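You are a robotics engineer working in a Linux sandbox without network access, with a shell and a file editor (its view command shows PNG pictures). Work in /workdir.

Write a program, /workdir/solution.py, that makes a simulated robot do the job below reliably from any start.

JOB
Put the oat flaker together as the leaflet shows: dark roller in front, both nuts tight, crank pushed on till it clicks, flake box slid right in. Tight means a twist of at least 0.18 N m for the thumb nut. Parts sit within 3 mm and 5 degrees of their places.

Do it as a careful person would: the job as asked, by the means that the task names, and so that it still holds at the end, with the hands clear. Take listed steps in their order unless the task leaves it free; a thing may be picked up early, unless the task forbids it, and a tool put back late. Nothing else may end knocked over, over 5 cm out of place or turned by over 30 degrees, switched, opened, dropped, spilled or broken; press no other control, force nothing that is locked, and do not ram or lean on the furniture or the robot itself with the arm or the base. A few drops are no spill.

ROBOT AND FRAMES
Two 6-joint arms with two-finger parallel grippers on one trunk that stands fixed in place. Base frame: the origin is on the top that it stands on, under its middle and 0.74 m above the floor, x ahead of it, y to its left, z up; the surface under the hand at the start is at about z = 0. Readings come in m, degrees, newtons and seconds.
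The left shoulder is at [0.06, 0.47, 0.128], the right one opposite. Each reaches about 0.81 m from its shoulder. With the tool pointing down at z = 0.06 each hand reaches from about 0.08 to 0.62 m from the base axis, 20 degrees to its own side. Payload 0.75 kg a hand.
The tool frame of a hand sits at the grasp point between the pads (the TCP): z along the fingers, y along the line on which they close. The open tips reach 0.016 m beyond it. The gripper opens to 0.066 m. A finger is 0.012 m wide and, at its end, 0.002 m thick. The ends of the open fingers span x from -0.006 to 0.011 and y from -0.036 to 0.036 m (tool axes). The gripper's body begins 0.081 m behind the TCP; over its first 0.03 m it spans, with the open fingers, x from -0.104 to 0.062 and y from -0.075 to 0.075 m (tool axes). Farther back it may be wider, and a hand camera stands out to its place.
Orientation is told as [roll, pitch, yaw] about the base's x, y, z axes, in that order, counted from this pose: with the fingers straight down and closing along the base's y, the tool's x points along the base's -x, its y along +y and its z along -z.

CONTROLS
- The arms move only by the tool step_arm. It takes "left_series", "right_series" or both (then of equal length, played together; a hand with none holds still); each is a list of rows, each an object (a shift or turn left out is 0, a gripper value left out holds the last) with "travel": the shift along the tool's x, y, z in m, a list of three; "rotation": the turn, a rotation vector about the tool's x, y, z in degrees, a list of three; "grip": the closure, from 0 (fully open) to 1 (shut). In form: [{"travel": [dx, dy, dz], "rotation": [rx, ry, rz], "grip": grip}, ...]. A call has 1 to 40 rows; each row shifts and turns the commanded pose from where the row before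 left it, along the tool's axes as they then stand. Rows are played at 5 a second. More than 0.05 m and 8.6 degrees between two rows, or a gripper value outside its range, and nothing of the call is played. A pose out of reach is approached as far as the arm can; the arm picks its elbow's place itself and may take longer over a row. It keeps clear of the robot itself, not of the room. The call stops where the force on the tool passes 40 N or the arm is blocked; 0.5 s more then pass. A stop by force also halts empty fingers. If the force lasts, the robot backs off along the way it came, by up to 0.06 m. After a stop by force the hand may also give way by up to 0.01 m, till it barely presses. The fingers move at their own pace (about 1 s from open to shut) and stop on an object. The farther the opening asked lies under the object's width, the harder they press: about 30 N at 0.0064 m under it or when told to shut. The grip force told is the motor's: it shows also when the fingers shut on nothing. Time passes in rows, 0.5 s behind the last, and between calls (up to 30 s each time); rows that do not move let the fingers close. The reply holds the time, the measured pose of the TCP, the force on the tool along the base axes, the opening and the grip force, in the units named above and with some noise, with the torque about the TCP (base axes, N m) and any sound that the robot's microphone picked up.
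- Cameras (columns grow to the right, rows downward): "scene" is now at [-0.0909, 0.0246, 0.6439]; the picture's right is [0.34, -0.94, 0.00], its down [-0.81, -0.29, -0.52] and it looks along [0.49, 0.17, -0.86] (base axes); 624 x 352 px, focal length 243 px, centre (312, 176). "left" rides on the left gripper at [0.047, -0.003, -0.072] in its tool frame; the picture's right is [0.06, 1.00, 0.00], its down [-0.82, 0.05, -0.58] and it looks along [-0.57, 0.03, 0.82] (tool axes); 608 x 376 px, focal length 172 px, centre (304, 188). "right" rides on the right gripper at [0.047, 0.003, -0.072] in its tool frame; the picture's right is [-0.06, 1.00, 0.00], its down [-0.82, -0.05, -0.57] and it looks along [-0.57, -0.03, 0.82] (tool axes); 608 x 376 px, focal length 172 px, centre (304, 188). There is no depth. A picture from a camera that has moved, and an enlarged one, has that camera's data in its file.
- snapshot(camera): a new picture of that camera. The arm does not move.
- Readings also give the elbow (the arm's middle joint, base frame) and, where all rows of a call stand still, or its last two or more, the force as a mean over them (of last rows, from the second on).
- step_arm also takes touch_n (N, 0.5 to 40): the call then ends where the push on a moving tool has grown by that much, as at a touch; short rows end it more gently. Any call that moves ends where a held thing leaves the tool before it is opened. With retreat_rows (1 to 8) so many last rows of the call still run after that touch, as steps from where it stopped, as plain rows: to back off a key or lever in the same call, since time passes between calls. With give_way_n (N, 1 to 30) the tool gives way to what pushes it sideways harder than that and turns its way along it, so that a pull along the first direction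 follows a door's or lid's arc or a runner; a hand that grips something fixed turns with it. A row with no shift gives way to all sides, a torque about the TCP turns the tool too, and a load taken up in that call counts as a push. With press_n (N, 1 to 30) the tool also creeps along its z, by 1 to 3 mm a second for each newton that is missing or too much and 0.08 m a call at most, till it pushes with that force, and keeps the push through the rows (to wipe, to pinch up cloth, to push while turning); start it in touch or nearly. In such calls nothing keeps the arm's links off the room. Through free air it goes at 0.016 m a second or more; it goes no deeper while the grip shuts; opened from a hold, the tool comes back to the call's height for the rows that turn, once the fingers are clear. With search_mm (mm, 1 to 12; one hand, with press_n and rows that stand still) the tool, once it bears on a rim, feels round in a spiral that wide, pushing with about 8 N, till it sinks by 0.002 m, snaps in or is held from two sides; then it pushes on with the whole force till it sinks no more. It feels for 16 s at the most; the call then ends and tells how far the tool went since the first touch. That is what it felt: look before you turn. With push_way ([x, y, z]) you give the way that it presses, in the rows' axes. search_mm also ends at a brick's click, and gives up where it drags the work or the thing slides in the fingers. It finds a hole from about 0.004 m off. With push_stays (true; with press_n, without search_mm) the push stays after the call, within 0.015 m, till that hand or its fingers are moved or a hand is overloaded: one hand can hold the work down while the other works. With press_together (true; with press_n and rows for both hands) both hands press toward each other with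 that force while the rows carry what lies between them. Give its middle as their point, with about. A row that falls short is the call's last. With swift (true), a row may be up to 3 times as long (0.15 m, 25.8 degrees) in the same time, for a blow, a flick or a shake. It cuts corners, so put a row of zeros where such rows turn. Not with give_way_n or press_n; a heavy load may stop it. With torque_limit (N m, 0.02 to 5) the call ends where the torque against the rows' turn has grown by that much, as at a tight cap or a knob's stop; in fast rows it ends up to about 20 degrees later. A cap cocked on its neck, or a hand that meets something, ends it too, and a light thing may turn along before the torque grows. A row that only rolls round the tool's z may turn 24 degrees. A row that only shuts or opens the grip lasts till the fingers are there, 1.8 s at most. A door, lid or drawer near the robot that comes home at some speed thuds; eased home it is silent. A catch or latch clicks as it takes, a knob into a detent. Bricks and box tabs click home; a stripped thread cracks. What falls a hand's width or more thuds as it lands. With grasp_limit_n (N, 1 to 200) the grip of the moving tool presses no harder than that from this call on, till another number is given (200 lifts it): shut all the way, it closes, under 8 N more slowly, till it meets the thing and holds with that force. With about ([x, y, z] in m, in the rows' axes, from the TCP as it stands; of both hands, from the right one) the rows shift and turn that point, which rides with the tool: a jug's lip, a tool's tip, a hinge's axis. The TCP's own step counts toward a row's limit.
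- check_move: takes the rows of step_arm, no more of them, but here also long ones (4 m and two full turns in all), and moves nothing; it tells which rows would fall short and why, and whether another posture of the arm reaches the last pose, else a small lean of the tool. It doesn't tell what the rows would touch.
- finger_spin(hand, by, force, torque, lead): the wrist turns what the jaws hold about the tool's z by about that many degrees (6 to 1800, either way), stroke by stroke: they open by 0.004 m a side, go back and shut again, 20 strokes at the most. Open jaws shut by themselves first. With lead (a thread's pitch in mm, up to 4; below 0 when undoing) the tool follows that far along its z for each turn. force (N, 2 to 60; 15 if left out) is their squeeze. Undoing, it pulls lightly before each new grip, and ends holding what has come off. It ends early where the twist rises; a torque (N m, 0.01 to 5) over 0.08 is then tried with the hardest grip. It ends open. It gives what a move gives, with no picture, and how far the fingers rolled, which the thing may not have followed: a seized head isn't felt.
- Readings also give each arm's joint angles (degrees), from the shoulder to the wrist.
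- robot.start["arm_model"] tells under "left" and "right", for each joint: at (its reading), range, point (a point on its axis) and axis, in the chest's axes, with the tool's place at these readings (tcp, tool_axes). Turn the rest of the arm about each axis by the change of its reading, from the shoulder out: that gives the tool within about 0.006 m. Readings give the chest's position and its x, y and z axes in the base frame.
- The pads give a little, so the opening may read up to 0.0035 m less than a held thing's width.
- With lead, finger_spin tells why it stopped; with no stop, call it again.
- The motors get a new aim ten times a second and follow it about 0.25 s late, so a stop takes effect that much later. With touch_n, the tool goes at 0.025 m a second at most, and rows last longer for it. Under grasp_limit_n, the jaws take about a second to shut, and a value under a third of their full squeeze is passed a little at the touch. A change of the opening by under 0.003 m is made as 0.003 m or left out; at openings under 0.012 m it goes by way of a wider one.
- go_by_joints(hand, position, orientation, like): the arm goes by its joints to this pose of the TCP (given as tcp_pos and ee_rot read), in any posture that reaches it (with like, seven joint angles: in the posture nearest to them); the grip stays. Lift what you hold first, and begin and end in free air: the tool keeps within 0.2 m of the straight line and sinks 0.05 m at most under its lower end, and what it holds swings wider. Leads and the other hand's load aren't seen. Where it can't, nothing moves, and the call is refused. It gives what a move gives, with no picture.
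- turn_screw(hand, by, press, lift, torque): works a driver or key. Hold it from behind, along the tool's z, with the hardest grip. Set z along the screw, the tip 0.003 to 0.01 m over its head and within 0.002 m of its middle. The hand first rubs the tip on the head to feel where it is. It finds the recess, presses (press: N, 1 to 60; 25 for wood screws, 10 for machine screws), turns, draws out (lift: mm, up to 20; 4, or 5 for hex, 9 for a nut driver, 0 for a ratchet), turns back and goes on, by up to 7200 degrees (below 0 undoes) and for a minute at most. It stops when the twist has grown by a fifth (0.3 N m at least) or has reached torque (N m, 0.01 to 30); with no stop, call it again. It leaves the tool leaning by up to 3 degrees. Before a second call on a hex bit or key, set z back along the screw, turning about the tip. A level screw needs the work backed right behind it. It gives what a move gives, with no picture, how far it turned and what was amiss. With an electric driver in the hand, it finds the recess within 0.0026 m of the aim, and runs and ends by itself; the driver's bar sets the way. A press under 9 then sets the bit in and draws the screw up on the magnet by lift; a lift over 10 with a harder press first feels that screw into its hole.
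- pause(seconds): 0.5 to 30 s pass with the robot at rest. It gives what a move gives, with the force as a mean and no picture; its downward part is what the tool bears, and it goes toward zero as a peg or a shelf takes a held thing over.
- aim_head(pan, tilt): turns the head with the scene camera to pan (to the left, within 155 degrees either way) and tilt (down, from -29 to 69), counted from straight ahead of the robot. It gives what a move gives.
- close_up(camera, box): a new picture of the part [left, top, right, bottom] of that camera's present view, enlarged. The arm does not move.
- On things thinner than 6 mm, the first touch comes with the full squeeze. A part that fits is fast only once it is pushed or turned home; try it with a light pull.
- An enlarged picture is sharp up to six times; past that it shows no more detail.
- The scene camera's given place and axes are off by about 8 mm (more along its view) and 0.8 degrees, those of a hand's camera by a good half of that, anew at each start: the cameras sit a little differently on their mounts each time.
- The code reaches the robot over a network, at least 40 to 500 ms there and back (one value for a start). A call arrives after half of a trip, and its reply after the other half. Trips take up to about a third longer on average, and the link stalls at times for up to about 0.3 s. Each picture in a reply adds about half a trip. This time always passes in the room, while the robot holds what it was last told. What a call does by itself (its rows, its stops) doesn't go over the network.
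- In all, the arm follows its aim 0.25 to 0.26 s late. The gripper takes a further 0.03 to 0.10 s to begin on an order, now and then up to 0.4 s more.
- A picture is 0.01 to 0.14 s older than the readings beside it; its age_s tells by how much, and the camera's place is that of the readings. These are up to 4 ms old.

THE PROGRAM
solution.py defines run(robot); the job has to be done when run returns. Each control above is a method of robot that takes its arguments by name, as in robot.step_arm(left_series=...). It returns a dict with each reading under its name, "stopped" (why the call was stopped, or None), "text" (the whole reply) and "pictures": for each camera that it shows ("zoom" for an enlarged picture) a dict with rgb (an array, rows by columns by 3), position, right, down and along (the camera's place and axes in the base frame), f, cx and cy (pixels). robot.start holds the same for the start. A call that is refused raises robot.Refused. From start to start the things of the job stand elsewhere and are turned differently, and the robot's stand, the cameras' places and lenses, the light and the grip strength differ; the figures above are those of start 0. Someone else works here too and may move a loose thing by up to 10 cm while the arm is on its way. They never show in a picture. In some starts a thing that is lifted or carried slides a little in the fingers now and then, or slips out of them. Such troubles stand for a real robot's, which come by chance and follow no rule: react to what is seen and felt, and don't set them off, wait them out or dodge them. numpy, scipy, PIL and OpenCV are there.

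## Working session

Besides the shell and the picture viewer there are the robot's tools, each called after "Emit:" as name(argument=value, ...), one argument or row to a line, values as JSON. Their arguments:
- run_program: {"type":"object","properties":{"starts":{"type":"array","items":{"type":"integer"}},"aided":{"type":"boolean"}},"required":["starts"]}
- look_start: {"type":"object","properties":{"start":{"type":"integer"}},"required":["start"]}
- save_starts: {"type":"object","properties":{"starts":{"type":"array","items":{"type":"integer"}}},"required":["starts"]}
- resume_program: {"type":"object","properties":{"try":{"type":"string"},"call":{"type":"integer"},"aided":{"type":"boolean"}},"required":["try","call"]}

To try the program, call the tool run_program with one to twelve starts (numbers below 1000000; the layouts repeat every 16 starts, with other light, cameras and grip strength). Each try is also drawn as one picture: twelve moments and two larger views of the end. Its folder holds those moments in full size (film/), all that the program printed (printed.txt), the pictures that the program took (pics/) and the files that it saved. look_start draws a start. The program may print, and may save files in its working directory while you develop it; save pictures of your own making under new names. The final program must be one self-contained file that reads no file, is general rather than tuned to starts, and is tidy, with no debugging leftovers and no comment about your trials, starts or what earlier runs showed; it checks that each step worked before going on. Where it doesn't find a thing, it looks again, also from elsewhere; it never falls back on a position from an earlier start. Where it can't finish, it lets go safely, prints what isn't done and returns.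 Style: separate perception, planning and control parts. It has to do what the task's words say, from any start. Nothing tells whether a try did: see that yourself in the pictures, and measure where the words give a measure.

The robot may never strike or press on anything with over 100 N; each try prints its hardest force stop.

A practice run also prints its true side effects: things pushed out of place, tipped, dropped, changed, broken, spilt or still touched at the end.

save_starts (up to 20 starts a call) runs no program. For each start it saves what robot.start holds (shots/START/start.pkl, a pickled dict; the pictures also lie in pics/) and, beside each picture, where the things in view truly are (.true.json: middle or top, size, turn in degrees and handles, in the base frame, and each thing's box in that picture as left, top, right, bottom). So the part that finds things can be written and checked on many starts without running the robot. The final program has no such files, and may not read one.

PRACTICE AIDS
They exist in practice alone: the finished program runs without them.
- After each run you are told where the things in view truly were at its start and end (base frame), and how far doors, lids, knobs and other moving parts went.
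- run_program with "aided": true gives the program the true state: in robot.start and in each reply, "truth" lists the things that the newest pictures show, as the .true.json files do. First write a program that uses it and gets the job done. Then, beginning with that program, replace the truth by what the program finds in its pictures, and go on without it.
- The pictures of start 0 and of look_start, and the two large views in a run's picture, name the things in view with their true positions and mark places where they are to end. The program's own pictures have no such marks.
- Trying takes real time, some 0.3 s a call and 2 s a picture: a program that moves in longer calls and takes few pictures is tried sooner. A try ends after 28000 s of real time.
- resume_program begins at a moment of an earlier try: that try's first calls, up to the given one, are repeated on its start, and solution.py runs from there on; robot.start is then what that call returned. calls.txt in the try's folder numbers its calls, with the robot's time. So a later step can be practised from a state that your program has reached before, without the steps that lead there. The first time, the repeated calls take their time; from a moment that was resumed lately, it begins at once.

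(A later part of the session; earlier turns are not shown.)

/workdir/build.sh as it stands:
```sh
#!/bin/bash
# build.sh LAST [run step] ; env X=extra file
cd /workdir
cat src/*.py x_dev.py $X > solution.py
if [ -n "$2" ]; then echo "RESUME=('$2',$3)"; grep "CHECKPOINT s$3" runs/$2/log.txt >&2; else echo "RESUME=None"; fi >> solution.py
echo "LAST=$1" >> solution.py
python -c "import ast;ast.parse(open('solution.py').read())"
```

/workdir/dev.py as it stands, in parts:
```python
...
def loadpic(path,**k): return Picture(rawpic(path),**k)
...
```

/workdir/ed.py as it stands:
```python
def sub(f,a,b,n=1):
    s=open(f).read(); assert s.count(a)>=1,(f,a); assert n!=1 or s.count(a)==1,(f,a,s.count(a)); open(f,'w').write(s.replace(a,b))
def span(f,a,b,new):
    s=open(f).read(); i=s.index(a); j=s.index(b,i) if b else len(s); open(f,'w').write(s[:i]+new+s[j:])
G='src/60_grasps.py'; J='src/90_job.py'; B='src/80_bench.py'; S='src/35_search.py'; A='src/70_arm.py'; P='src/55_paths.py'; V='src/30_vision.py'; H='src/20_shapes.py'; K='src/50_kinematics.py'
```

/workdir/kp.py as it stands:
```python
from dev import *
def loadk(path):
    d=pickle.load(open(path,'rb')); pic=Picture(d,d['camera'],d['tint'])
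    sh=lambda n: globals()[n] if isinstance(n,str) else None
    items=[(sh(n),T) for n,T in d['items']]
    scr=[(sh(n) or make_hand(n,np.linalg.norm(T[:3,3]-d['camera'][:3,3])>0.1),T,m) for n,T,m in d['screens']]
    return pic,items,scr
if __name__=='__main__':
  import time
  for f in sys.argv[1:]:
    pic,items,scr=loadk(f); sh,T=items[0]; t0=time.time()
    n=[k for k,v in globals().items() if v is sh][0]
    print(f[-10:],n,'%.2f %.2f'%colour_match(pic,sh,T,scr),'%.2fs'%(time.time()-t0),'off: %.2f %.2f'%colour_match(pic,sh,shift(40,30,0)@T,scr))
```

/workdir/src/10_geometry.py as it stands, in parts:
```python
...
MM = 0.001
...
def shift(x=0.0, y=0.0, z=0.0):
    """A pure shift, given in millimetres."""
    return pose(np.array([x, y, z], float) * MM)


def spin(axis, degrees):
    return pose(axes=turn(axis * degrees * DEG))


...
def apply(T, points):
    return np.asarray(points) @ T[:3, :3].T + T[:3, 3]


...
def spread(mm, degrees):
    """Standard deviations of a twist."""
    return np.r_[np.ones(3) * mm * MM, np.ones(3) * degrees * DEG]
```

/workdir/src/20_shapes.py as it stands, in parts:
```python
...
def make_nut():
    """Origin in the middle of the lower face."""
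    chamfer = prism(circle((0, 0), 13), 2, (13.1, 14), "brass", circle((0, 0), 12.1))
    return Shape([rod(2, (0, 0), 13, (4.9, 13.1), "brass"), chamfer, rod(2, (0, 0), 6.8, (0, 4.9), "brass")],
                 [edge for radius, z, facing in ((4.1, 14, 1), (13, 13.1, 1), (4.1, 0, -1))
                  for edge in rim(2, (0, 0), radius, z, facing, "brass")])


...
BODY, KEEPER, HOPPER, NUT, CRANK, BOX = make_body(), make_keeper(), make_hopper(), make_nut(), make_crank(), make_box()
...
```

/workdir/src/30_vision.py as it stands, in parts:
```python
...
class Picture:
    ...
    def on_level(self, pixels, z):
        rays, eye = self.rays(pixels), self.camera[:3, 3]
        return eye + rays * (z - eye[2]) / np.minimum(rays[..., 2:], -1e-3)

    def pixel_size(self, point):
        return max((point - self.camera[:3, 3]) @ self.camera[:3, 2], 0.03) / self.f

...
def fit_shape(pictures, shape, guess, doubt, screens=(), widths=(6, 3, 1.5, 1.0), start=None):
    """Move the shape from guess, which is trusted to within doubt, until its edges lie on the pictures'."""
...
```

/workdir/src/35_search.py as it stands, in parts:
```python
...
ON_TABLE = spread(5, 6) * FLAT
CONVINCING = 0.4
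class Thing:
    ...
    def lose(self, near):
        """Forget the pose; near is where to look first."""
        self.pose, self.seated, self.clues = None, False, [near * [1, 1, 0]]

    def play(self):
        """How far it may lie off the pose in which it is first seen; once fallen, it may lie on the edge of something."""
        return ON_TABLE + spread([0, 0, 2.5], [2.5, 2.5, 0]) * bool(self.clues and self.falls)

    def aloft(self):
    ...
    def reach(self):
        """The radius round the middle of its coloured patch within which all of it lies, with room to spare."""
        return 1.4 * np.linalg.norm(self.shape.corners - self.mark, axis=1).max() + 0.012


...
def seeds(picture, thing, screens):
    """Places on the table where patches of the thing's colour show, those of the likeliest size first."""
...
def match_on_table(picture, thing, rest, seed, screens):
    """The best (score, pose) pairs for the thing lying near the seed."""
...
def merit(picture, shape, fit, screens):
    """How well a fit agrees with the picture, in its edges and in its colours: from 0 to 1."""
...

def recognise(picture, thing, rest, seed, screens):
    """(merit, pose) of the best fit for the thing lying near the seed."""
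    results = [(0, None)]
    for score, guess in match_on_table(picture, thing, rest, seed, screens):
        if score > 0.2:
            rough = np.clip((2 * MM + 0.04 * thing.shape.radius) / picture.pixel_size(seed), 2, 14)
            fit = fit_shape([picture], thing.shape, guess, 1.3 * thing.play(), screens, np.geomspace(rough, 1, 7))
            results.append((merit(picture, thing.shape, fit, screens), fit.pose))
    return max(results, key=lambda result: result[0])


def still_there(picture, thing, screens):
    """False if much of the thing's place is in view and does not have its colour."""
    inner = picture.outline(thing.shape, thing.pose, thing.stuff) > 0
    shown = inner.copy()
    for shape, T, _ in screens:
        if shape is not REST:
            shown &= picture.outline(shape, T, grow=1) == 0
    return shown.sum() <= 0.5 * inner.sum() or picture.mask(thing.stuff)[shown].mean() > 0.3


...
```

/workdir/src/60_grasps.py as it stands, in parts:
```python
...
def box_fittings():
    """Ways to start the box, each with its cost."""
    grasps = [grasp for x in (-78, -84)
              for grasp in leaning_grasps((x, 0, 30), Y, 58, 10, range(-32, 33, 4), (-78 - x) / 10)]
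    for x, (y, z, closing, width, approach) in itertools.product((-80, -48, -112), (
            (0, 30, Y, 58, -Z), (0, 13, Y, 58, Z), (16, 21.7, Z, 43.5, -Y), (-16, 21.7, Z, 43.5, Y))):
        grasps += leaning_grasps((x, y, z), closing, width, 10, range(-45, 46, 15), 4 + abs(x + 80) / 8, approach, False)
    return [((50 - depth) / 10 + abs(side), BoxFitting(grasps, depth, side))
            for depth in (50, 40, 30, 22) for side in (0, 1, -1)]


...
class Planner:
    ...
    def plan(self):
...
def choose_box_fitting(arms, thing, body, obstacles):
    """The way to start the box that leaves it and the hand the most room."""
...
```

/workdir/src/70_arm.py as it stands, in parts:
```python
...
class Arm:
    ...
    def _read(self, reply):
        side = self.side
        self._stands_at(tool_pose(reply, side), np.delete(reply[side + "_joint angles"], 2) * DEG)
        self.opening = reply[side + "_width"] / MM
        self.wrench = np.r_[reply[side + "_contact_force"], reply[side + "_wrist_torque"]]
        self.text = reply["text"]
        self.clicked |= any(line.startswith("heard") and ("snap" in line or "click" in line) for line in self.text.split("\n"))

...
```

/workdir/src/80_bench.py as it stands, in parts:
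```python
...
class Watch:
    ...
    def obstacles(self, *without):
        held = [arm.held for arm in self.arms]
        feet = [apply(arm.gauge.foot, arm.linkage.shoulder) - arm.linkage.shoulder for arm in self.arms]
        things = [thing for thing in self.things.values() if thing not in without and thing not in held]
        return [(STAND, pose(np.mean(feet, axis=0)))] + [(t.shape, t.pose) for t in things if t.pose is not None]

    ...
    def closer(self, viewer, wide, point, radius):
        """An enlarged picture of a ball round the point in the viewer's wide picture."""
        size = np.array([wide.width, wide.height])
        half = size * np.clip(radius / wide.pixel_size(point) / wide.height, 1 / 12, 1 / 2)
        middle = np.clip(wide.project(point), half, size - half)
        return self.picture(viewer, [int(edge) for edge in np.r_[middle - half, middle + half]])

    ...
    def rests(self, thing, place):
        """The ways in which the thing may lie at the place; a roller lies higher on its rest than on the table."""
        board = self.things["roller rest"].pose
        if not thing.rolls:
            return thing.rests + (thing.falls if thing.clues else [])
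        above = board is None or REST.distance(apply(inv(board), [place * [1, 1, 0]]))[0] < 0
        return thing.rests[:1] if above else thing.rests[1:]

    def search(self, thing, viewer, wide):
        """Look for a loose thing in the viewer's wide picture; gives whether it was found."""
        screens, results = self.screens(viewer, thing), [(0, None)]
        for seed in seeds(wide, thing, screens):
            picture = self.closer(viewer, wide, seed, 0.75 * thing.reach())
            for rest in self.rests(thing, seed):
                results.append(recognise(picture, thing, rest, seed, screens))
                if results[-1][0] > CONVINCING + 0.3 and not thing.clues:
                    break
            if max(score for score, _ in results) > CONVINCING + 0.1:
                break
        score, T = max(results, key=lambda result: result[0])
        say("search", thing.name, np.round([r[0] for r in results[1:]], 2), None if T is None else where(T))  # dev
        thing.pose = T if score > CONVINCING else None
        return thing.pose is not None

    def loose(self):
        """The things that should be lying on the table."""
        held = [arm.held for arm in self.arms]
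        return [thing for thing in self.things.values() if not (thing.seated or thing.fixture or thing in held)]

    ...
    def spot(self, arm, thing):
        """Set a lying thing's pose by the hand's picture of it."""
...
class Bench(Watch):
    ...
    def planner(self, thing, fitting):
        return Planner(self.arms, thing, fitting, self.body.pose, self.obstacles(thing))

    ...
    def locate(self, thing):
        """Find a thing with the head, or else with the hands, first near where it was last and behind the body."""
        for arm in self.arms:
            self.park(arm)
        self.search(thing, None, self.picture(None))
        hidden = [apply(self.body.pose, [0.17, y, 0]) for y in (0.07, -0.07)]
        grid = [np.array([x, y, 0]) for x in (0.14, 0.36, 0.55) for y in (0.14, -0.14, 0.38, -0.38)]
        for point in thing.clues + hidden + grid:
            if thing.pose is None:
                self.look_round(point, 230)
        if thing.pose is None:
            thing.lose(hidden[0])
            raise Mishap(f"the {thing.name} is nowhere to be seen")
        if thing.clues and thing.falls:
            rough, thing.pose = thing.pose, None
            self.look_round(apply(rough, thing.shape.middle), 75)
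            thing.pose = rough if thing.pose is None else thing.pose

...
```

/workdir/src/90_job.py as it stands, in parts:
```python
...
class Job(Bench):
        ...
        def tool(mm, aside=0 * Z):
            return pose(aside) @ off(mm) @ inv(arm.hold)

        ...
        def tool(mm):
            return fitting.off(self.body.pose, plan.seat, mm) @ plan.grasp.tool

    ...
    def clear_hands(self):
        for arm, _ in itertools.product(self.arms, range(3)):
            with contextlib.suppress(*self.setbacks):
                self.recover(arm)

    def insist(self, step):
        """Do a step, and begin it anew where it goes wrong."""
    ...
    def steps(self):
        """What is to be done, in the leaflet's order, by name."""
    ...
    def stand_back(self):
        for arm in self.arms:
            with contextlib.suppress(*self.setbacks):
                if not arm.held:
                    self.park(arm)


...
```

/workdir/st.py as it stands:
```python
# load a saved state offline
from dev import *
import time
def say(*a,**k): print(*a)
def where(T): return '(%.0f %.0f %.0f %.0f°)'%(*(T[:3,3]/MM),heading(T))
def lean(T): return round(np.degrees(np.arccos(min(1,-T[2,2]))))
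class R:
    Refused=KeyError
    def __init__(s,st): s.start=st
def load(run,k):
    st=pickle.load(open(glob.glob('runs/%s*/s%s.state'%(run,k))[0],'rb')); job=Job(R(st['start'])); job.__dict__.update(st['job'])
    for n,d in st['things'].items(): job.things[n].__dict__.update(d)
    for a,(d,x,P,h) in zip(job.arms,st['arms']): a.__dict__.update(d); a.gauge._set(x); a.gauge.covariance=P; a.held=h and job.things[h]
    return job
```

View /workdir/tmp/m.jpg

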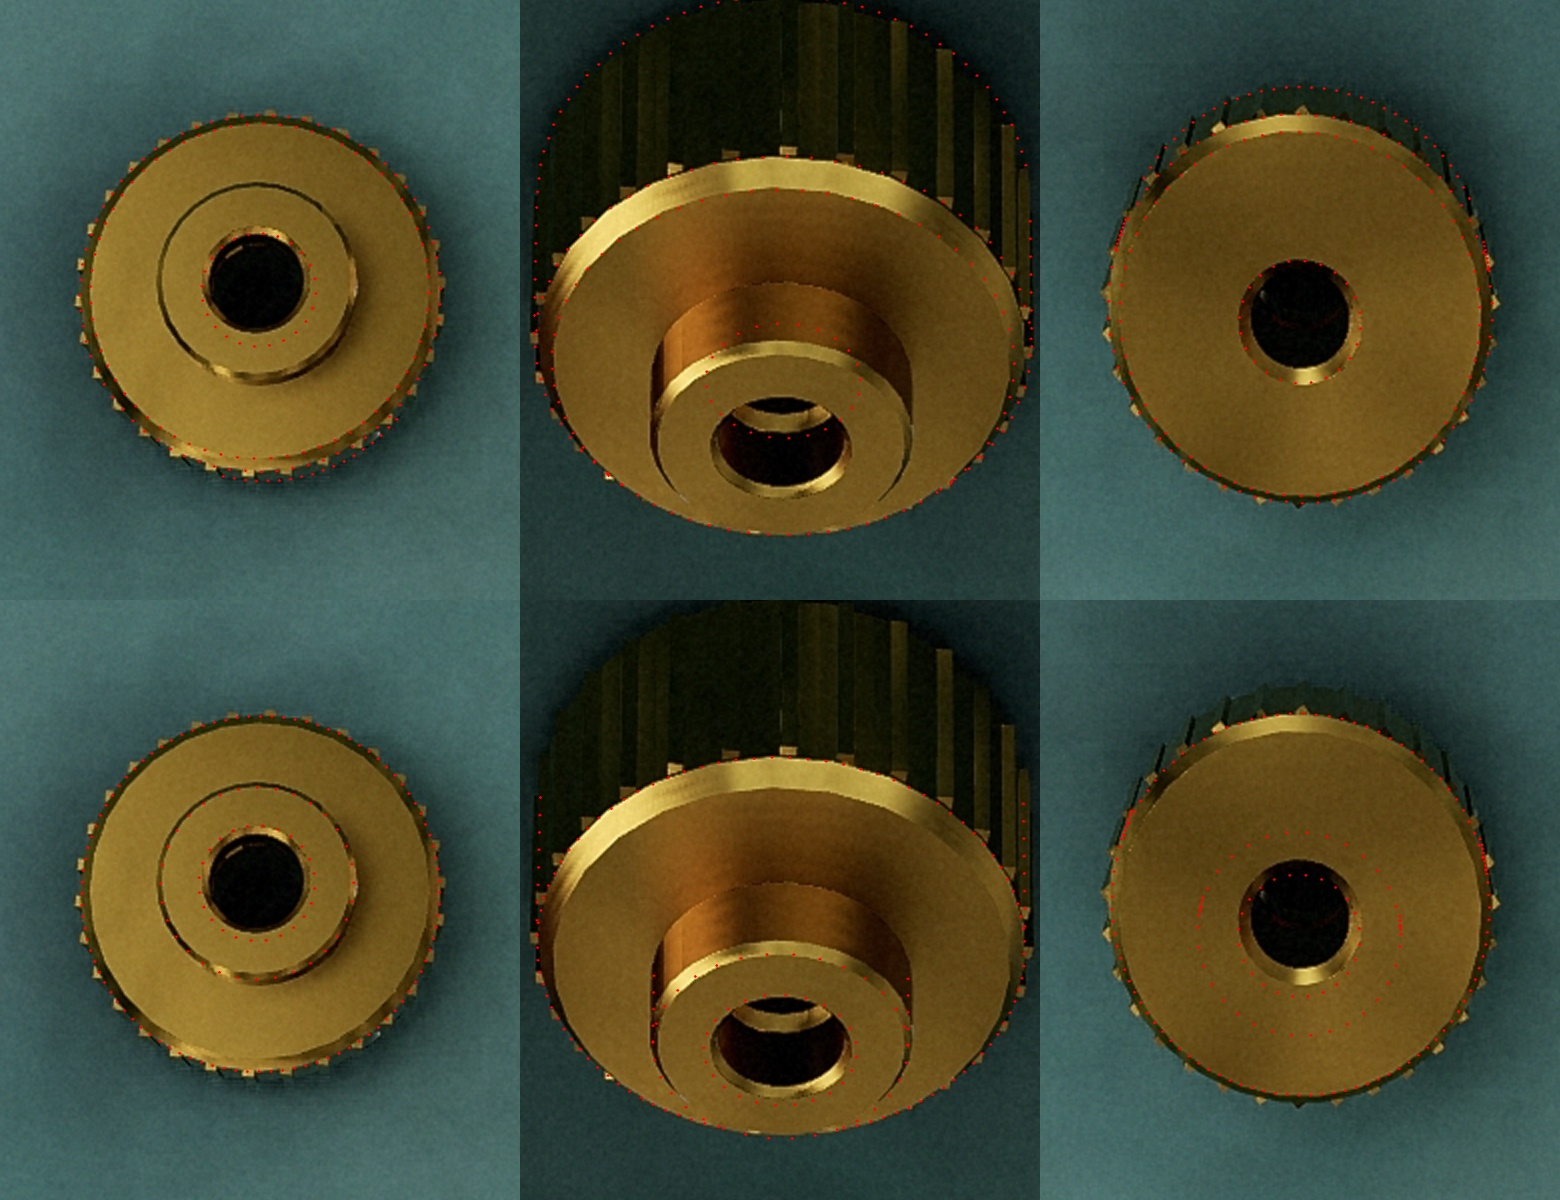

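```bash
cd /workdir && python - <<'E'
from ed import *
sub(H,'((4.1, 14, 1), (13, 13.1, 1), (4.1, 0, -1))','((4.1, 14, 1), (13, 13.1, 1), (12.1, 4.9, -1), (4, 0, -1))')
span(S,'def recognise(','def still_there(','''def evidence(shape, fit, score):
    """How much of the picture a fit explains. A pose with few edges to show is easily met, and none is in the table."""
    sunk = min(apply(fit.pose, shape.corners)[:, 2].min(), 0) / (2 * MM + 0.06 * shape.radius)
    return score * fit.count * (1 - 0.4 / max(fit.support, 0.4)) * np.exp(-sunk ** 2)


def recognise(picture, thing, rest, seed, screens):
    """(merit, evidence, pose) of the best fit for the thing lying near the seed."""
    results = [(0, 0, None)]
    for score, guess in match_on_table(picture, thing, rest, seed, screens):
        if score > 0.2:
            rough = np.clip((2 * MM + 0.04 * thing.shape.radius) / picture.pixel_size(seed), 2, 14)
            fit = fit_shape([picture], thing.shape, guess, 1.3 * thing.play(), screens, np.geomspace(rough, 1, 7))
            score = merit(picture, thing.shape, fit, screens)
            results.append((score, evidence(thing.shape, fit, score), fit.pose))
    return max(results, key=lambda result: result[0])


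''')
sub(S,'''        """How far it may lie off the pose in which it is first seen; once fallen, it may lie on the edge of something."""
        return ON_TABLE + spread([0, 0, 2.5], [2.5, 2.5, 0]) * bool(self.clues and self.falls)
''','''        """How far it may lie off the pose in which it is first seen; a fallen box may have one end on something."""
        return ON_TABLE + spread([0, 0, 2.5], [2.5, 2.5, 0]) * (self.shape is BOX and bool(self.clues))
''')
span(B,'        screens, results = self.screens(viewer, thing), [(0, None)]','    def loose(self):','''        screens, results = self.screens(viewer, thing), [(0, 0, None)]
        for seed in seeds(wide, thing, screens):
            picture = self.closer(viewer, wide, seed, 0.75 * thing.reach())
            for rest in self.rests(thing, seed):
                results.append(recognise(picture, thing, rest, seed, screens))
                if results[-1][0] > CONVINCING + 0.3 and not thing.clues:
                    break
            if max(result[0] for result in results) > CONVINCING + 0.1:
                break
        score, _, T = max(results, key=lambda result: (result[0] > CONVINCING, result[1]))
        say("search", thing.name, " ".join("%.2f/%.0f" % r[:2] for r in results[1:]), None if T is None else where(T) + " up %.1f %.1f" % (T[2, 1], T[2, 2]))  # dev
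        thing.pose = T if score > CONVINCING else None
        return thing.pose is not None

''')
sub(B,"        if thing.clues and thing.falls:\n","        if thing.clues and thing.shape in (NUT, KEEPER):\n")
E
cat > q17.py <<'E'
from st import *
from kp import loadk
job=load('050_start52',5); th=job.things['first nut']; th.clues=[0*Z]; ims=[]
for run,ks in (('050_start52',(203,206,209,268,271,287,307,182,185,246,249,221,224)),('049_start58',(251,254,257,269,272))):
  for k in ks:
    fs=glob.glob('runs/%s/k%03d*.pkl'%(run,k))
    if not fs: continue
    pic,items,screens=loadk(fs[0])
    if items[0][0] is not NUT: continue
    seed=apply(items[0][1],th.mark)
    print(k,'z%2.0f'%items[0][1][2,2],' '.join('%.2f/%.0f'%recognise(pic,th,rest,seed,screens)[:2] for rest in th.rests+th.falls))
# plans for a fallen box
job=load('050_start63',8); box=job.things['flake box']; box.clues=[0*Z]
for a in job.arms: a.q=a.parking.copy(); a.opening=66
wide=loadpic('runs/050_start63/pics/781_scene.png'); pic=loadpic('runs/050_start63/pics/784_zoom.png',tint=wide.tint); pic.camera=job.head_fix@pic.camera
seed=pic.on_level(np.array([pic.width/2,pic.height/2]),.022)
out=[recognise(pic,box,rest,seed,job.screens(None,box)) for rest in box.rests+box.falls]; print([(round(a,2),round(b)) for a,b,_ in out])
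f=choose_box_fitting(job.arms,box,job.body.pose,job.obstacles(box))
for T in [out[1][2]]+[shift(x,y)@spin(Z,yaw)@r for x,y,yaw in ((330,420,10),(250,-200,100),(200,260,-50)) for r in box.falls]:
    box.pose=T; t0=time.time()
    try:
        p=job.planner(box,f).plan(); print(where(T),np.round(T[2,:3],1),p.arm.side,'%.1f'%p.cost,p.tips,where(p.spot),np.round(p.spot[2,:3],1),'grasp',np.round(p.grasp.tool[:3,3]/MM),'%.0fs'%(time.time()-t0))
    except Trouble as e: print(where(T),e)
E
python q17.py
```

```text
203 z-1 0.75/25 0.25/11 0.70/77 0.52/34
206 z-1 0.77/21 0.25/10 0.65/67 0.49/30
209 z-1 0.57/31 0.29/18 0.63/67 0.47/29
268 z-1 0.63/22 0.44/29 0.57/53 0.41/24
271 z-1 0.52/18 0.31/15 0.55/57 0.42/30
287 z-1 0.60/27 0.43/26 0.60/57 0.39/19
307 z-1 0.65/30 0.51/40 0.56/52 0.42/21
182 z 1 0.81/96 0.29/17 0.51/49 0.43/16
185 z 1 0.80/98 0.29/16 0.45/35 0.51/40
246 z 1 0.79/92 0.21/0 0.36/13 0.36/9
249 z 1 0.79/97 0.21/0 0.35/8 0.41/12
221 z 0 0.23/16 0.73/82 0.26/19 0.60/49
224 z 0 0.23/10 0.70/74 0.20/5 0.31/21
251 z-1 0.81/25 0.18/1 0.78/94 0.44/18
254 z-1 0.77/18 0.14/0 0.67/70 0.41/16
257 z-1 0.50/22 0.20/1 0.61/58 0.39/12
272 z-0 0.37/25 0.60/47 0.23/9 0.47/25
[(np.float64(0.44), 3), (np.float64(0.59), 115), (np.float64(0.5), 60), (np.float64(0.34), 0)]
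(170 137 38 17°) [0. 1. 0.] left 1.1 True (444 413 17 0°) [0.  0.6 0.8] grasp [-84.  26.  22.] 6s
(330 420 29 10°) [0. 1. 0.] left 1.0 True (444 413 17 0°) [0.  0.6 0.8] grasp [-84.  26.  22.] 5s
(330 420 29 10°) [ 0. -1.  0.] left 1.0 True (266 413 17 180°) [ 0.  -0.6  0.8] grasp [-76. -26.  22.] 5s
(330 420 44 10°) [ 0.  0. -1.] left 1.0 True (444 419 46 0°) [ 0.   0.9 -0.5] grasp [-84.   0.   3.] 6s
(250 -200 29 100°) [0. 1. 0.] right 1.0 True (494 -362 17 0°) [0.  0.6 0.8] grasp [-84.  26.  22.] 5s
(250 -200 29 100°) [ 0. -1.  0.] right 1.0 True (494 -388 17 0°) [ 0.  -0.6  0.8] grasp [-76. -26.  22.] 4s
(250 -200 44 100°) [ 0.  0. -1.] right 1.0 True (494 -356 46 0°) [ 0.   0.9 -0.5] grasp [-84.   0.   3.] 5s
(200 260 29 -50°) [0. 1. 0.] left 1.0 True (444 413 17 0°) [0.  0.6 0.8] grasp [-76.  26.  22.] 6s
(200 260 29 -50°) [ 0. -1.  0.] left 1.0 True (266 413 17 180°) [ 0.  -0.6  0.8] grasp [-76. -26.  22.] 5s
(200 260 44 -50°) [ 0.  0. -1.] left 1.0 True (444 419 46 0°) [ 0.   0.9 -0.5] grasp [-76.   0.   3.] 5s
```

```bash
cd /workdir && python - <<'E'
from ed import *
sub(G,'(16, 21.7, Z, 43.5, -Y), (-16, 21.7, Z, 43.5, Y)','(20, 21.7, Z, 43.5, -Y), (-20, 21.7, Z, 43.5, Y)')
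E
cat > x_f1.py <<'E'
def extra(job):
    for a in job.arms:
        a._read(_robot0.start); a.aim=a.q.copy(); a.held=None
    name=NAME; th=job.things[name]
    th.lose(min(job.arms,key=lambda a:a.opening).tool()[:3,3])
    job.clear_hands()
    job.insist(job.steps()[name]); job.stand_back()
_run0=run
def run(robot):
    global _robot0
    _robot0=robot; _run0(robot)
E
(cat x_f1.py; echo "NAME='flake box'") > tmp/x.py; X=tmp/x.py ./build.sh 8 050_start63 8
```

```text
596 1023 CHECKPOINT s8 call 596
```

Emit:
resume_program(
  try="050_start63",
  call=609,
)

```text
start 63: the program ran to its end; ended at 1428 s after 137 calls; force stops 0; side effects: none; picture: runs/051_start63/film.png
truly, at the start (base frame, m): dark drive roller middle [0.269, 0.265, 0.026], turned -179.0 degrees; pale roller middle [0.344, 0.275, 0.026], turned -179.0 degrees; bearing keeper middle [0.114, 0.129, 0.024], turned 134.0 degrees; bearing keeper middle [0.442, 0.196, 0.024], turned 15.0 degrees; hopper middle [0.383, -0.102, 0.028], turned -22.0 degrees; flake box middle [0.314, 0.458, 0.022], turned 12.0 degrees; thumb nut middle [0.191, -0.199, 0.007], turned 179.0 degrees; thumb nut middle [0.237, -0.203, 0.007], turned -104.0 degrees; crank middle [0.217, -0.056, 0.01], turned -32.0 degrees; roller rest middle [0.305, 0.274, 0.006], turned -89.0 degrees
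truly, at the end (base frame, m): bearing keeper middle [0.27, 0.06, 0.128], turned -91.0 degrees; hopper middle [0.27, 0.1, 0.18], turned -90.0 degrees; flake box middle [0.243, 0.1, 0.03], turned -90.0 degrees; thumb nut middle [0.346, 0.1, 0.164], turned 150.0 degrees; thumb nut middle [0.194, 0.1, 0.164], turned 42.0 degrees; crank middle [0.253, 0.008, 0.067], turned 0.0 degrees; roller rest middle [0.305, 0.274, 0.006], turned -89.0 degrees; lid middle [0.62, -0.43, 0.167], turned -90.0 degrees; leaflet middle [0.593, 0.406, 0.133], turned -93.0 degrees; glass storage jar middle [0.62, -0.43, 0.082], turned -90.0 degrees
```

```bash
cd /workdir; grep -vE "sight|File|\^\^|move" runs/051_start63/log.txt | cut -c1-190 | head -70
```

```text
597 1023 box fitting 30 0
603 1099 search flake box 0.10/0 0.14/0 0.09/0 0.13/0 0.06/0 0.08/0 0.10/0 0.08/0 0.42/42 0.56/129 0.51/63 0.38/0 (170 137 37 17°) up 1.0 0.0
603 1099 PLAN flake box left 1.0 (444 413 17 0°) lean 90 tilt 0
605 1116   spot flake box [  3.6   1.7   1.5 | 0.18 -1.66  0.10] 0.85 0.94 244
607 1118   spot flake box [  0.1   0.2   0.6 | 0.31 -0.51  0.08] 0.84 0.99 234
609 1120   spot flake box [ -1.4  -0.3  -0.4 | 0.44 -0.13  0.13] 0.92 1.00 209
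609 1120   at grasp [ -1.6   0.7  -0.4 | 0.61  0.05  0.02]
611 1123   spot flake box [  0.0  -0.0   0.1 |-0.00 -0.02  0.01] 0.92 1.00 205
611 1123   at grasp [  1.1   1.0   0.3 | 0.00 -0.09  0.32]
612 1125   closed 42.5 of 43.5
614 1126   hold flake box [  0.6   0.1  -2.2 |-0.02 -8.48  0.39] 0.99 [  1.1   0.1  -2.3 | 0.05 -8.69  0.43] 0.98 207 w 42.3
614 1126    way 5 tight 1.00
618 1155   hold flake box [  0.1  -0.3   1.1 |-0.27 -1.70  1.78] 0.68 [ -3.7   1.1  -4.8 |-4.85 -14.69 -1.88] 1.00 192 w 41.5
619 1158   put down [  1.5  -1.9   1.4 |-0.07 -0.99  0.06] [-1.9   1.4   8.8  -0.23 -0.07 -0.09]
624 1169 search flake box 0.87/299 0.54/137 0.62/180 0.68/70 (449 421 -4 -0°) up 0.0 1.0
624 1169 PLAN flake box left 1.4 direct lean 16 tilt 0
626 1180   spot flake box [ -3.2  -2.6   6.4 |-0.22 -0.46  0.25] 0.80 0.87 569
628 1182   spot flake box [  0.0  -0.2   0.2 |-0.19 -0.20 -0.01] 0.77 0.86 567
630 1185   spot flake box [  0.2   0.5  -0.5 | 0.22  0.46 -0.04] 0.77 0.88 464
630 1185   at grasp [  0.5   0.6   0.2 | 0.12  0.85 -0.31]
631 1186   closed 57.3 of 58.0
633 1188   hold flake box [ -0.0  -0.2  -0.1 | 0.04  0.22  0.28] 0.88 [ -0.0  -0.2  -0.1 | 0.20  0.23  0.35] 0.88 464 w 57.3
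633 1188    way 6 tight 0.42
634 1203    !! step_arm heard: thud / stopped in row 40 (left hand): the held thing left the tool; the commanded pose is now the measured one
634 1203    STOP stopped in row 40 (left hand): the held thing left the tool; the commanded pose is now the measured one
634 1203 TROUBLE Mishap('the flake box slipped out of the fingers')
635 1204 box fitting 30 0
641 1222 search flake box 0.11/0 0.13/0 0.08/0 0.13/0 0.05/0 0.09/0 0.11/0 0.07/0 0.41/0 0.72/158 0.69/101 0.43/7 (151 164 42 28°) up 1.0 0.0
641 1222 PLAN flake box left 1.2 (444 413 17 0°) lean 90 tilt 0
643 1238   spot flake box [  6.4   4.3  -2.9 | 2.02 -3.72  0.05] 0.91 1.00 240
645 1240   spot flake box [ -0.1  -0.1  -0.7 |-0.18 -0.15 -0.02] 0.82 1.00 232
647 1242   spot flake box [ -1.2  -0.6  -0.9 |-0.24 -0.25  0.14] 0.91 1.00 207
647 1242   at grasp [ -0.8   0.5  -0.9 |-0.31 -0.39  0.02]
648 1244   closed 42.8 of 43.5
650 1246   hold flake box [ -0.7   0.1  -1.1 |-0.07 -0.17  0.08] 1.00 [ -1.3   0.1  -1.0 |-0.16 -0.03  0.06] 0.99 209 w 42.8
650 1246 TROUBLE Trouble('there is no free way for the arm')
653 1251   hold flake box [ -0.3   0.2  -0.5 |-0.43 -0.23 -0.30] 0.99 [ -1.0  -0.0  -0.3 |-2.25 -0.14 -0.32] 1.00 198 w 42.5
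654 1253   put down [  0.7  -1.7   0.6 |-0.26 -0.07 -0.09] [-0.8  -0.3  14.9   0.57 -0.02  0.03]
658 1258 box fitting 30 0
659 1258 PLAN flake box left 1.2 (444 413 17 0°) lean 90 tilt 0
661 1284   spot flake box [ -2.1  -2.6   0.1 | 0.25  0.74  0.04] 0.94 1.00 209
663 1286   spot flake box [ -0.6  -0.3   0.1 | 0.09 -0.42 -0.03] 0.96 1.00 217
665 1289   spot flake box [  1.1   0.4  -0.7 |-0.37 -0.24  0.02] 0.95 0.97 221
665 1289   at grasp [  0.2  -0.4  -0.5 |-0.38 -0.05 -0.23]
666 1291   closed 43.0 of 43.5
668 1292   hold flake box [ -0.2  -0.2  -0.9 | 0.05 -0.10  0.05] 0.97 [  0.1  -0.2  -1.0 |-0.01 -0.14  0.08] 0.97 217 w 43.0
668 1292    way 5 tight 0.90
672 1316   hold flake box [  0.3  -0.5   0.4 | 0.15 -1.05 -1.09] 0.98 [  1.1  -0.7  -0.6 | 1.15 -0.65 -1.67] 0.98 204 w 42.3
673 1319   put down [  0.5  -2.8   0.1 |-0.14 -0.56 -0.51] [-2.4   1.4   8.7  -0.24 -0.22 -0.16]
678 1325 search flake box 0.87/300 0.55/147 0.60/168 0.68/60 (449 416 -4 0°) up 0.0 1.0
678 1325 PLAN flake box left 1.4 direct lean 16 tilt 0
680 1336   spot flake box [ -3.6  -2.5   6.8 |-0.28 -0.53  0.21] 0.87 0.93 569
682 1338   spot flake box [ -0.1   0.0  -0.3 |-0.12 -0.07  0.03] 0.80 0.84 567
684 1341   spot flake box [  0.2   0.1  -0.1 | 0.11  0.35 -0.05] 0.79 0.89 465
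684 1341   at grasp [  0.3   0.3  -0.1 |-0.01  0.47 -0.20]
685 1342   closed 57.3 of 58.0
687 1344   hold flake box [  0.1  -0.2  -0.2 |-0.02 -0.06  0.19] 0.86 [  0.2  -0.2  -0.2 | 0.01 -0.09  0.21] 0.88 465 w 57.3
687 1344    way 6 tight 0.42
690 1360   hold flake box [ -0.8  -0.1  -0.1 |-0.00  0.29  0.02] 0.75 [ -0.9  -0.1  -0.1 |-0.02  0.34  0.01] 0.76 466 w 57.3
692 1363   hold flake box [ -0.3  -0.1  -0.1 | 0.01  0.14  0.04] 0.78 [ -0.6  -0.1  -0.1 |-0.03  0.22  0.01] 0.78 465 w 57.3
692 1363   hover [ -0.1  -0.1   0.3 |-0.20  0.27  0.15]
694 1366   hold flake box [ -0.4  -0.1  -0.1 | 0.07  0.17  0.04] 0.75 [ -0.5  -0.0  -0.1 | 0.12  0.22  0.05] 0.75 465 w 57.3
694 1366   peck 0 [20.8  0.8 -2.4] aside [0. 0. 0.] [ 0.7   2.8   0.7   0.11 -0.05  0.01]
696 1367   hold flake box [ -0.5   0.2   0.4 | 0.18 -0.36  0.45] 0.75 [ -0.3   0.5   0.9 | 0.29 -1.05  0.83] 0.74 449 w 57.3
696 1367   in [  0.3   0.0  -2.5 | 0.63  0.46 -0.54] [ 0.   -2.7  -2.7   0.14 -0.04  0.03]
701 1374   regrip 57.3 [ -0.2   0.2  -1.1 | 0.31  0.10  0.34] [-0.1   2.7  -0.2  -0.13  0.03 -0.08]
702 1376   stroke [ -0.1   0.1   1.9 |-0.10 -0.08 -0.05] [-1.2  -3.8  -1.2   0.17  0.03  0.06]
706 1380   regrip 57.3 [  0.4   0.5   0.1 | 0.10 -0.11  0.18] [ 0.7   4.4   1.   -0.16  0.    0.  ]
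707 1383   stroke [ -0.3   0.4   0.7 | 0.09  0.11 -0.00] [-0.8  -1.9  -3.    0.09  0.02  0.09]
710 1385 examine flake box [ -1.6  -1.4   0.1 | 0.05  0.17 -0.34] 0.85 314 col 0.74
```

```bash
cd /workdir && ls && wc -l src/*.py && cat build.sh && cat x_dev.py && ls runs | tail -5
```

```text
an1.py
an2.py
an3.py
ba1.py
build.sh
dev.py
dimfit.py
e1.py
e2.py
e3.py
e4.py
e5.py
e6.py
ed.py
grid.py
k1.py
kp.py
l.sh
ls.sh
m.py
mc.py
mont.py
nuts.py
p1.py
p1m.py
p2.py
p3.py
p4.py
p5.py
p6.py
pics
q1.py
q10.py
q11.py
q12.py
q13.py
q14.py
q15.py
q16.py
q17.py
q2.py
q3.py
q4.py
q5.py
q6.py
q7.py
q8.py
q9.py
runs
s1.py
s2.py
s3.py
s4.py
shots
solution.py
src
st.py
start0
sv
sv.py
t1.py
t10.py
t11.py
t12.py
t13.py
t2.py
t3.py
t4.py
t5.py
t6.py
t7.py
t8.py
t9.py
tmp
util.py
x_base.py
x_c1.py
x_c2.py
x_c3.py
x_c4.py
x_c5.py
x_c6.py
x_cm.py
x_dev.py
x_e1.py
x_e2.py
x_f1.py
x_i1.py
x_k1.py
x_n1.py
x_n2.py
x_n3.py
x_n4.py
x_n5.py
x_rig.py
x_run.py
    98 src/10_geometry.py
   252 src/20_shapes.py
   297 src/30_vision.py
   164 src/35_search.py
   128 src/50_kinematics.py
   126 src/55_paths.py
   428 src/60_grasps.py
   190 src/70_arm.py
   379 src/80_bench.py
   411 src/90_job.py
  2473 total
#!/bin/bash
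# build.sh LAST [run step] ; env X=extra file
cd /workdir
cat src/*.py x_dev.py $X > solution.py
if [ -n "$2" ]; then echo "RESUME=('$2',$3)"; grep "CHECKPOINT s$3" runs/$2/log.txt >&2; else echo "RESUME=None"; fi >> solution.py
echo "LAST=$1" >> solution.py
python -c "import ast;ast.parse(open('solution.py').read())"


import pickle, os, time, traceback
np.set_printoptions(precision=2,suppress=True,linewidth=200)
_log=[]; _n=[0,0.0]; _last=[None]
def fmt(tw): return '[%5.1f %5.1f %5.1f |%5.2f %5.2f %5.2f]'%tuple(np.r_[tw[:3]/MM,tw[3:]/DEG])
def where(T): return '(%.0f %.0f %.0f %.0f°)'%(*(T[:3,3]/MM),heading(T))
def say(*a,level=0):
    s='%d %3.0f '%tuple(_n)+' '.join(map(str,a)); open('log.txt','a').write(s+'\n')
def keep(pic,items,screens,again=False):
    if not again or _last[0] is None or _last[0][0] is not pic: _last[0]=(pic,cv2.resize(pic.rgb[:,:,::-1].astype(np.uint8),None,fx=2,fy=2,interpolation=cv2.INTER_CUBIC))
    im=_last[0][1]
    for sh,T in items:
        idx=visible_edges(pic,sh,T,screens,most=700)
        for u,v in (pic.project(apply(T,sh.points[idx]))+0.5)*2-0.5: cv2.circle(im,(int(round(u*16)),int(round(v*16))),11,(255,0,0) if sh is BODY else (0,0,255),-1,cv2.LINE_AA,4)
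    cv2.imwrite('k%03d.jpg'%_n[0],im)
    pickle.dump(dict(rgb=pic.rgb.astype(np.uint8),camera=pic.camera,f=pic.f,cx=pic.cx+.5,cy=pic.cy+.5,tint=pic.tint,items=[(_name(s),T) for s,T in items],screens=[(_name(s),T,m) for s,T,m in screens]),open('k%03d%s.pkl'%(_n[0],'b'*again),'wb'))
def _name(s):
    for k,v in globals().items():
        if v is s: return k
    return round(s.pieces[0].corners[4:,1].min()*2000-.3)
class Proxy:
    def __init__(s,robot,start): s._r=robot; s.start=start; s.Refused=robot.Refused
    def __getattr__(s,name):
        def f(**k):
            r=getattr(s._r,name)(**k); _n[0]+=1
            if 'time_s' in r: _n[1]=r['time_s']
            extra=[l for l in r['text'].split('\n') if not l.startswith(('stops so far','time_s','left_','right_','chest','head pan','left joints','right joints'))] if name not in('snapshot','close_up') else [l for l in r['text'].split('\n') if any(w in l for w in('sound','heard','click','thud','micro'))]
            if extra: say('   !!',name,' / '.join(extra))
            return r
        return f
def dump(job,name):
    st=dict(start=job.robot.start,n=list(_n),job={k:v for k,v in job.__dict__.items() if k not in('robot','arms','things','body','wide','trying','gazes','setbacks')},
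        things={n:{k:v for k,v in t.__dict__.items() if k in('pose','seated','clues')}|({'plan':(job.arms.index(t.plan.arm),t.plan.grasp.__dict__,t.plan.twin,t.plan.seat)} if getattr(t,'plan',None) else {}) for n,t in job.things.items()},
        arms=[({k:v for k,v in a.__dict__.items() if k not in('robot','linkage','gauge','held')},a.gauge.state,a.gauge.covariance,a.held and a.held.name) for a in job.arms])
    pickle.dump(st,open(name+'.state','wb')); say('CHECKPOINT',name,'call',_n[0])
def restore(robot,path):
    st=pickle.load(open(path,'rb')); job=Job(Proxy(robot,st['start'])); job.__dict__.update(st['job']); _n[:]=st['n']
    for n,d in st['things'].items(): d.pop('plan',0); job.things[n].__dict__.update(d)
    for a,(d,x,P,h) in zip(job.arms,st['arms']): a.__dict__.update(d); a.gauge._set(x); a.gauge.covariance=P; a.held=h and job.things[h]
    for a in job.arms:
        a.clicked=getattr(a,'clicked',False)
        if a.held and getattr(a,'taken',None) is None: a.taken=a.hold
    if path.endswith('038_start4/s8.state'): job.things['flake box'].pose=job.things['flake box'].pose@shift(75)
    job.picture(None)
    return job
def run(robot):
    if RESUME: job=restore(robot,'/workdir/runs/%s/s%d.state'%RESUME)
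    else: job=Job(Proxy(robot,dict(robot.start)))
    try:
        for i,step in enumerate(job.steps().values()):
            if RESUME and i<={20:5,21:6,40:7,41:7,42:7,43:7,44:7,45:7}.get(RESUME[1],RESUME[1]) or i>LAST: continue
            job.insist(step); dump(job,'s%d'%i)
        if 'extra' in globals(): extra(job)
        elif LAST==9: job.stand_back()
    except Exception: 
        say(traceback.format_exc()); print(traceback.format_exc()[-150:])
050_start63
050_start72
050_start73
050_start75
051_start63
```

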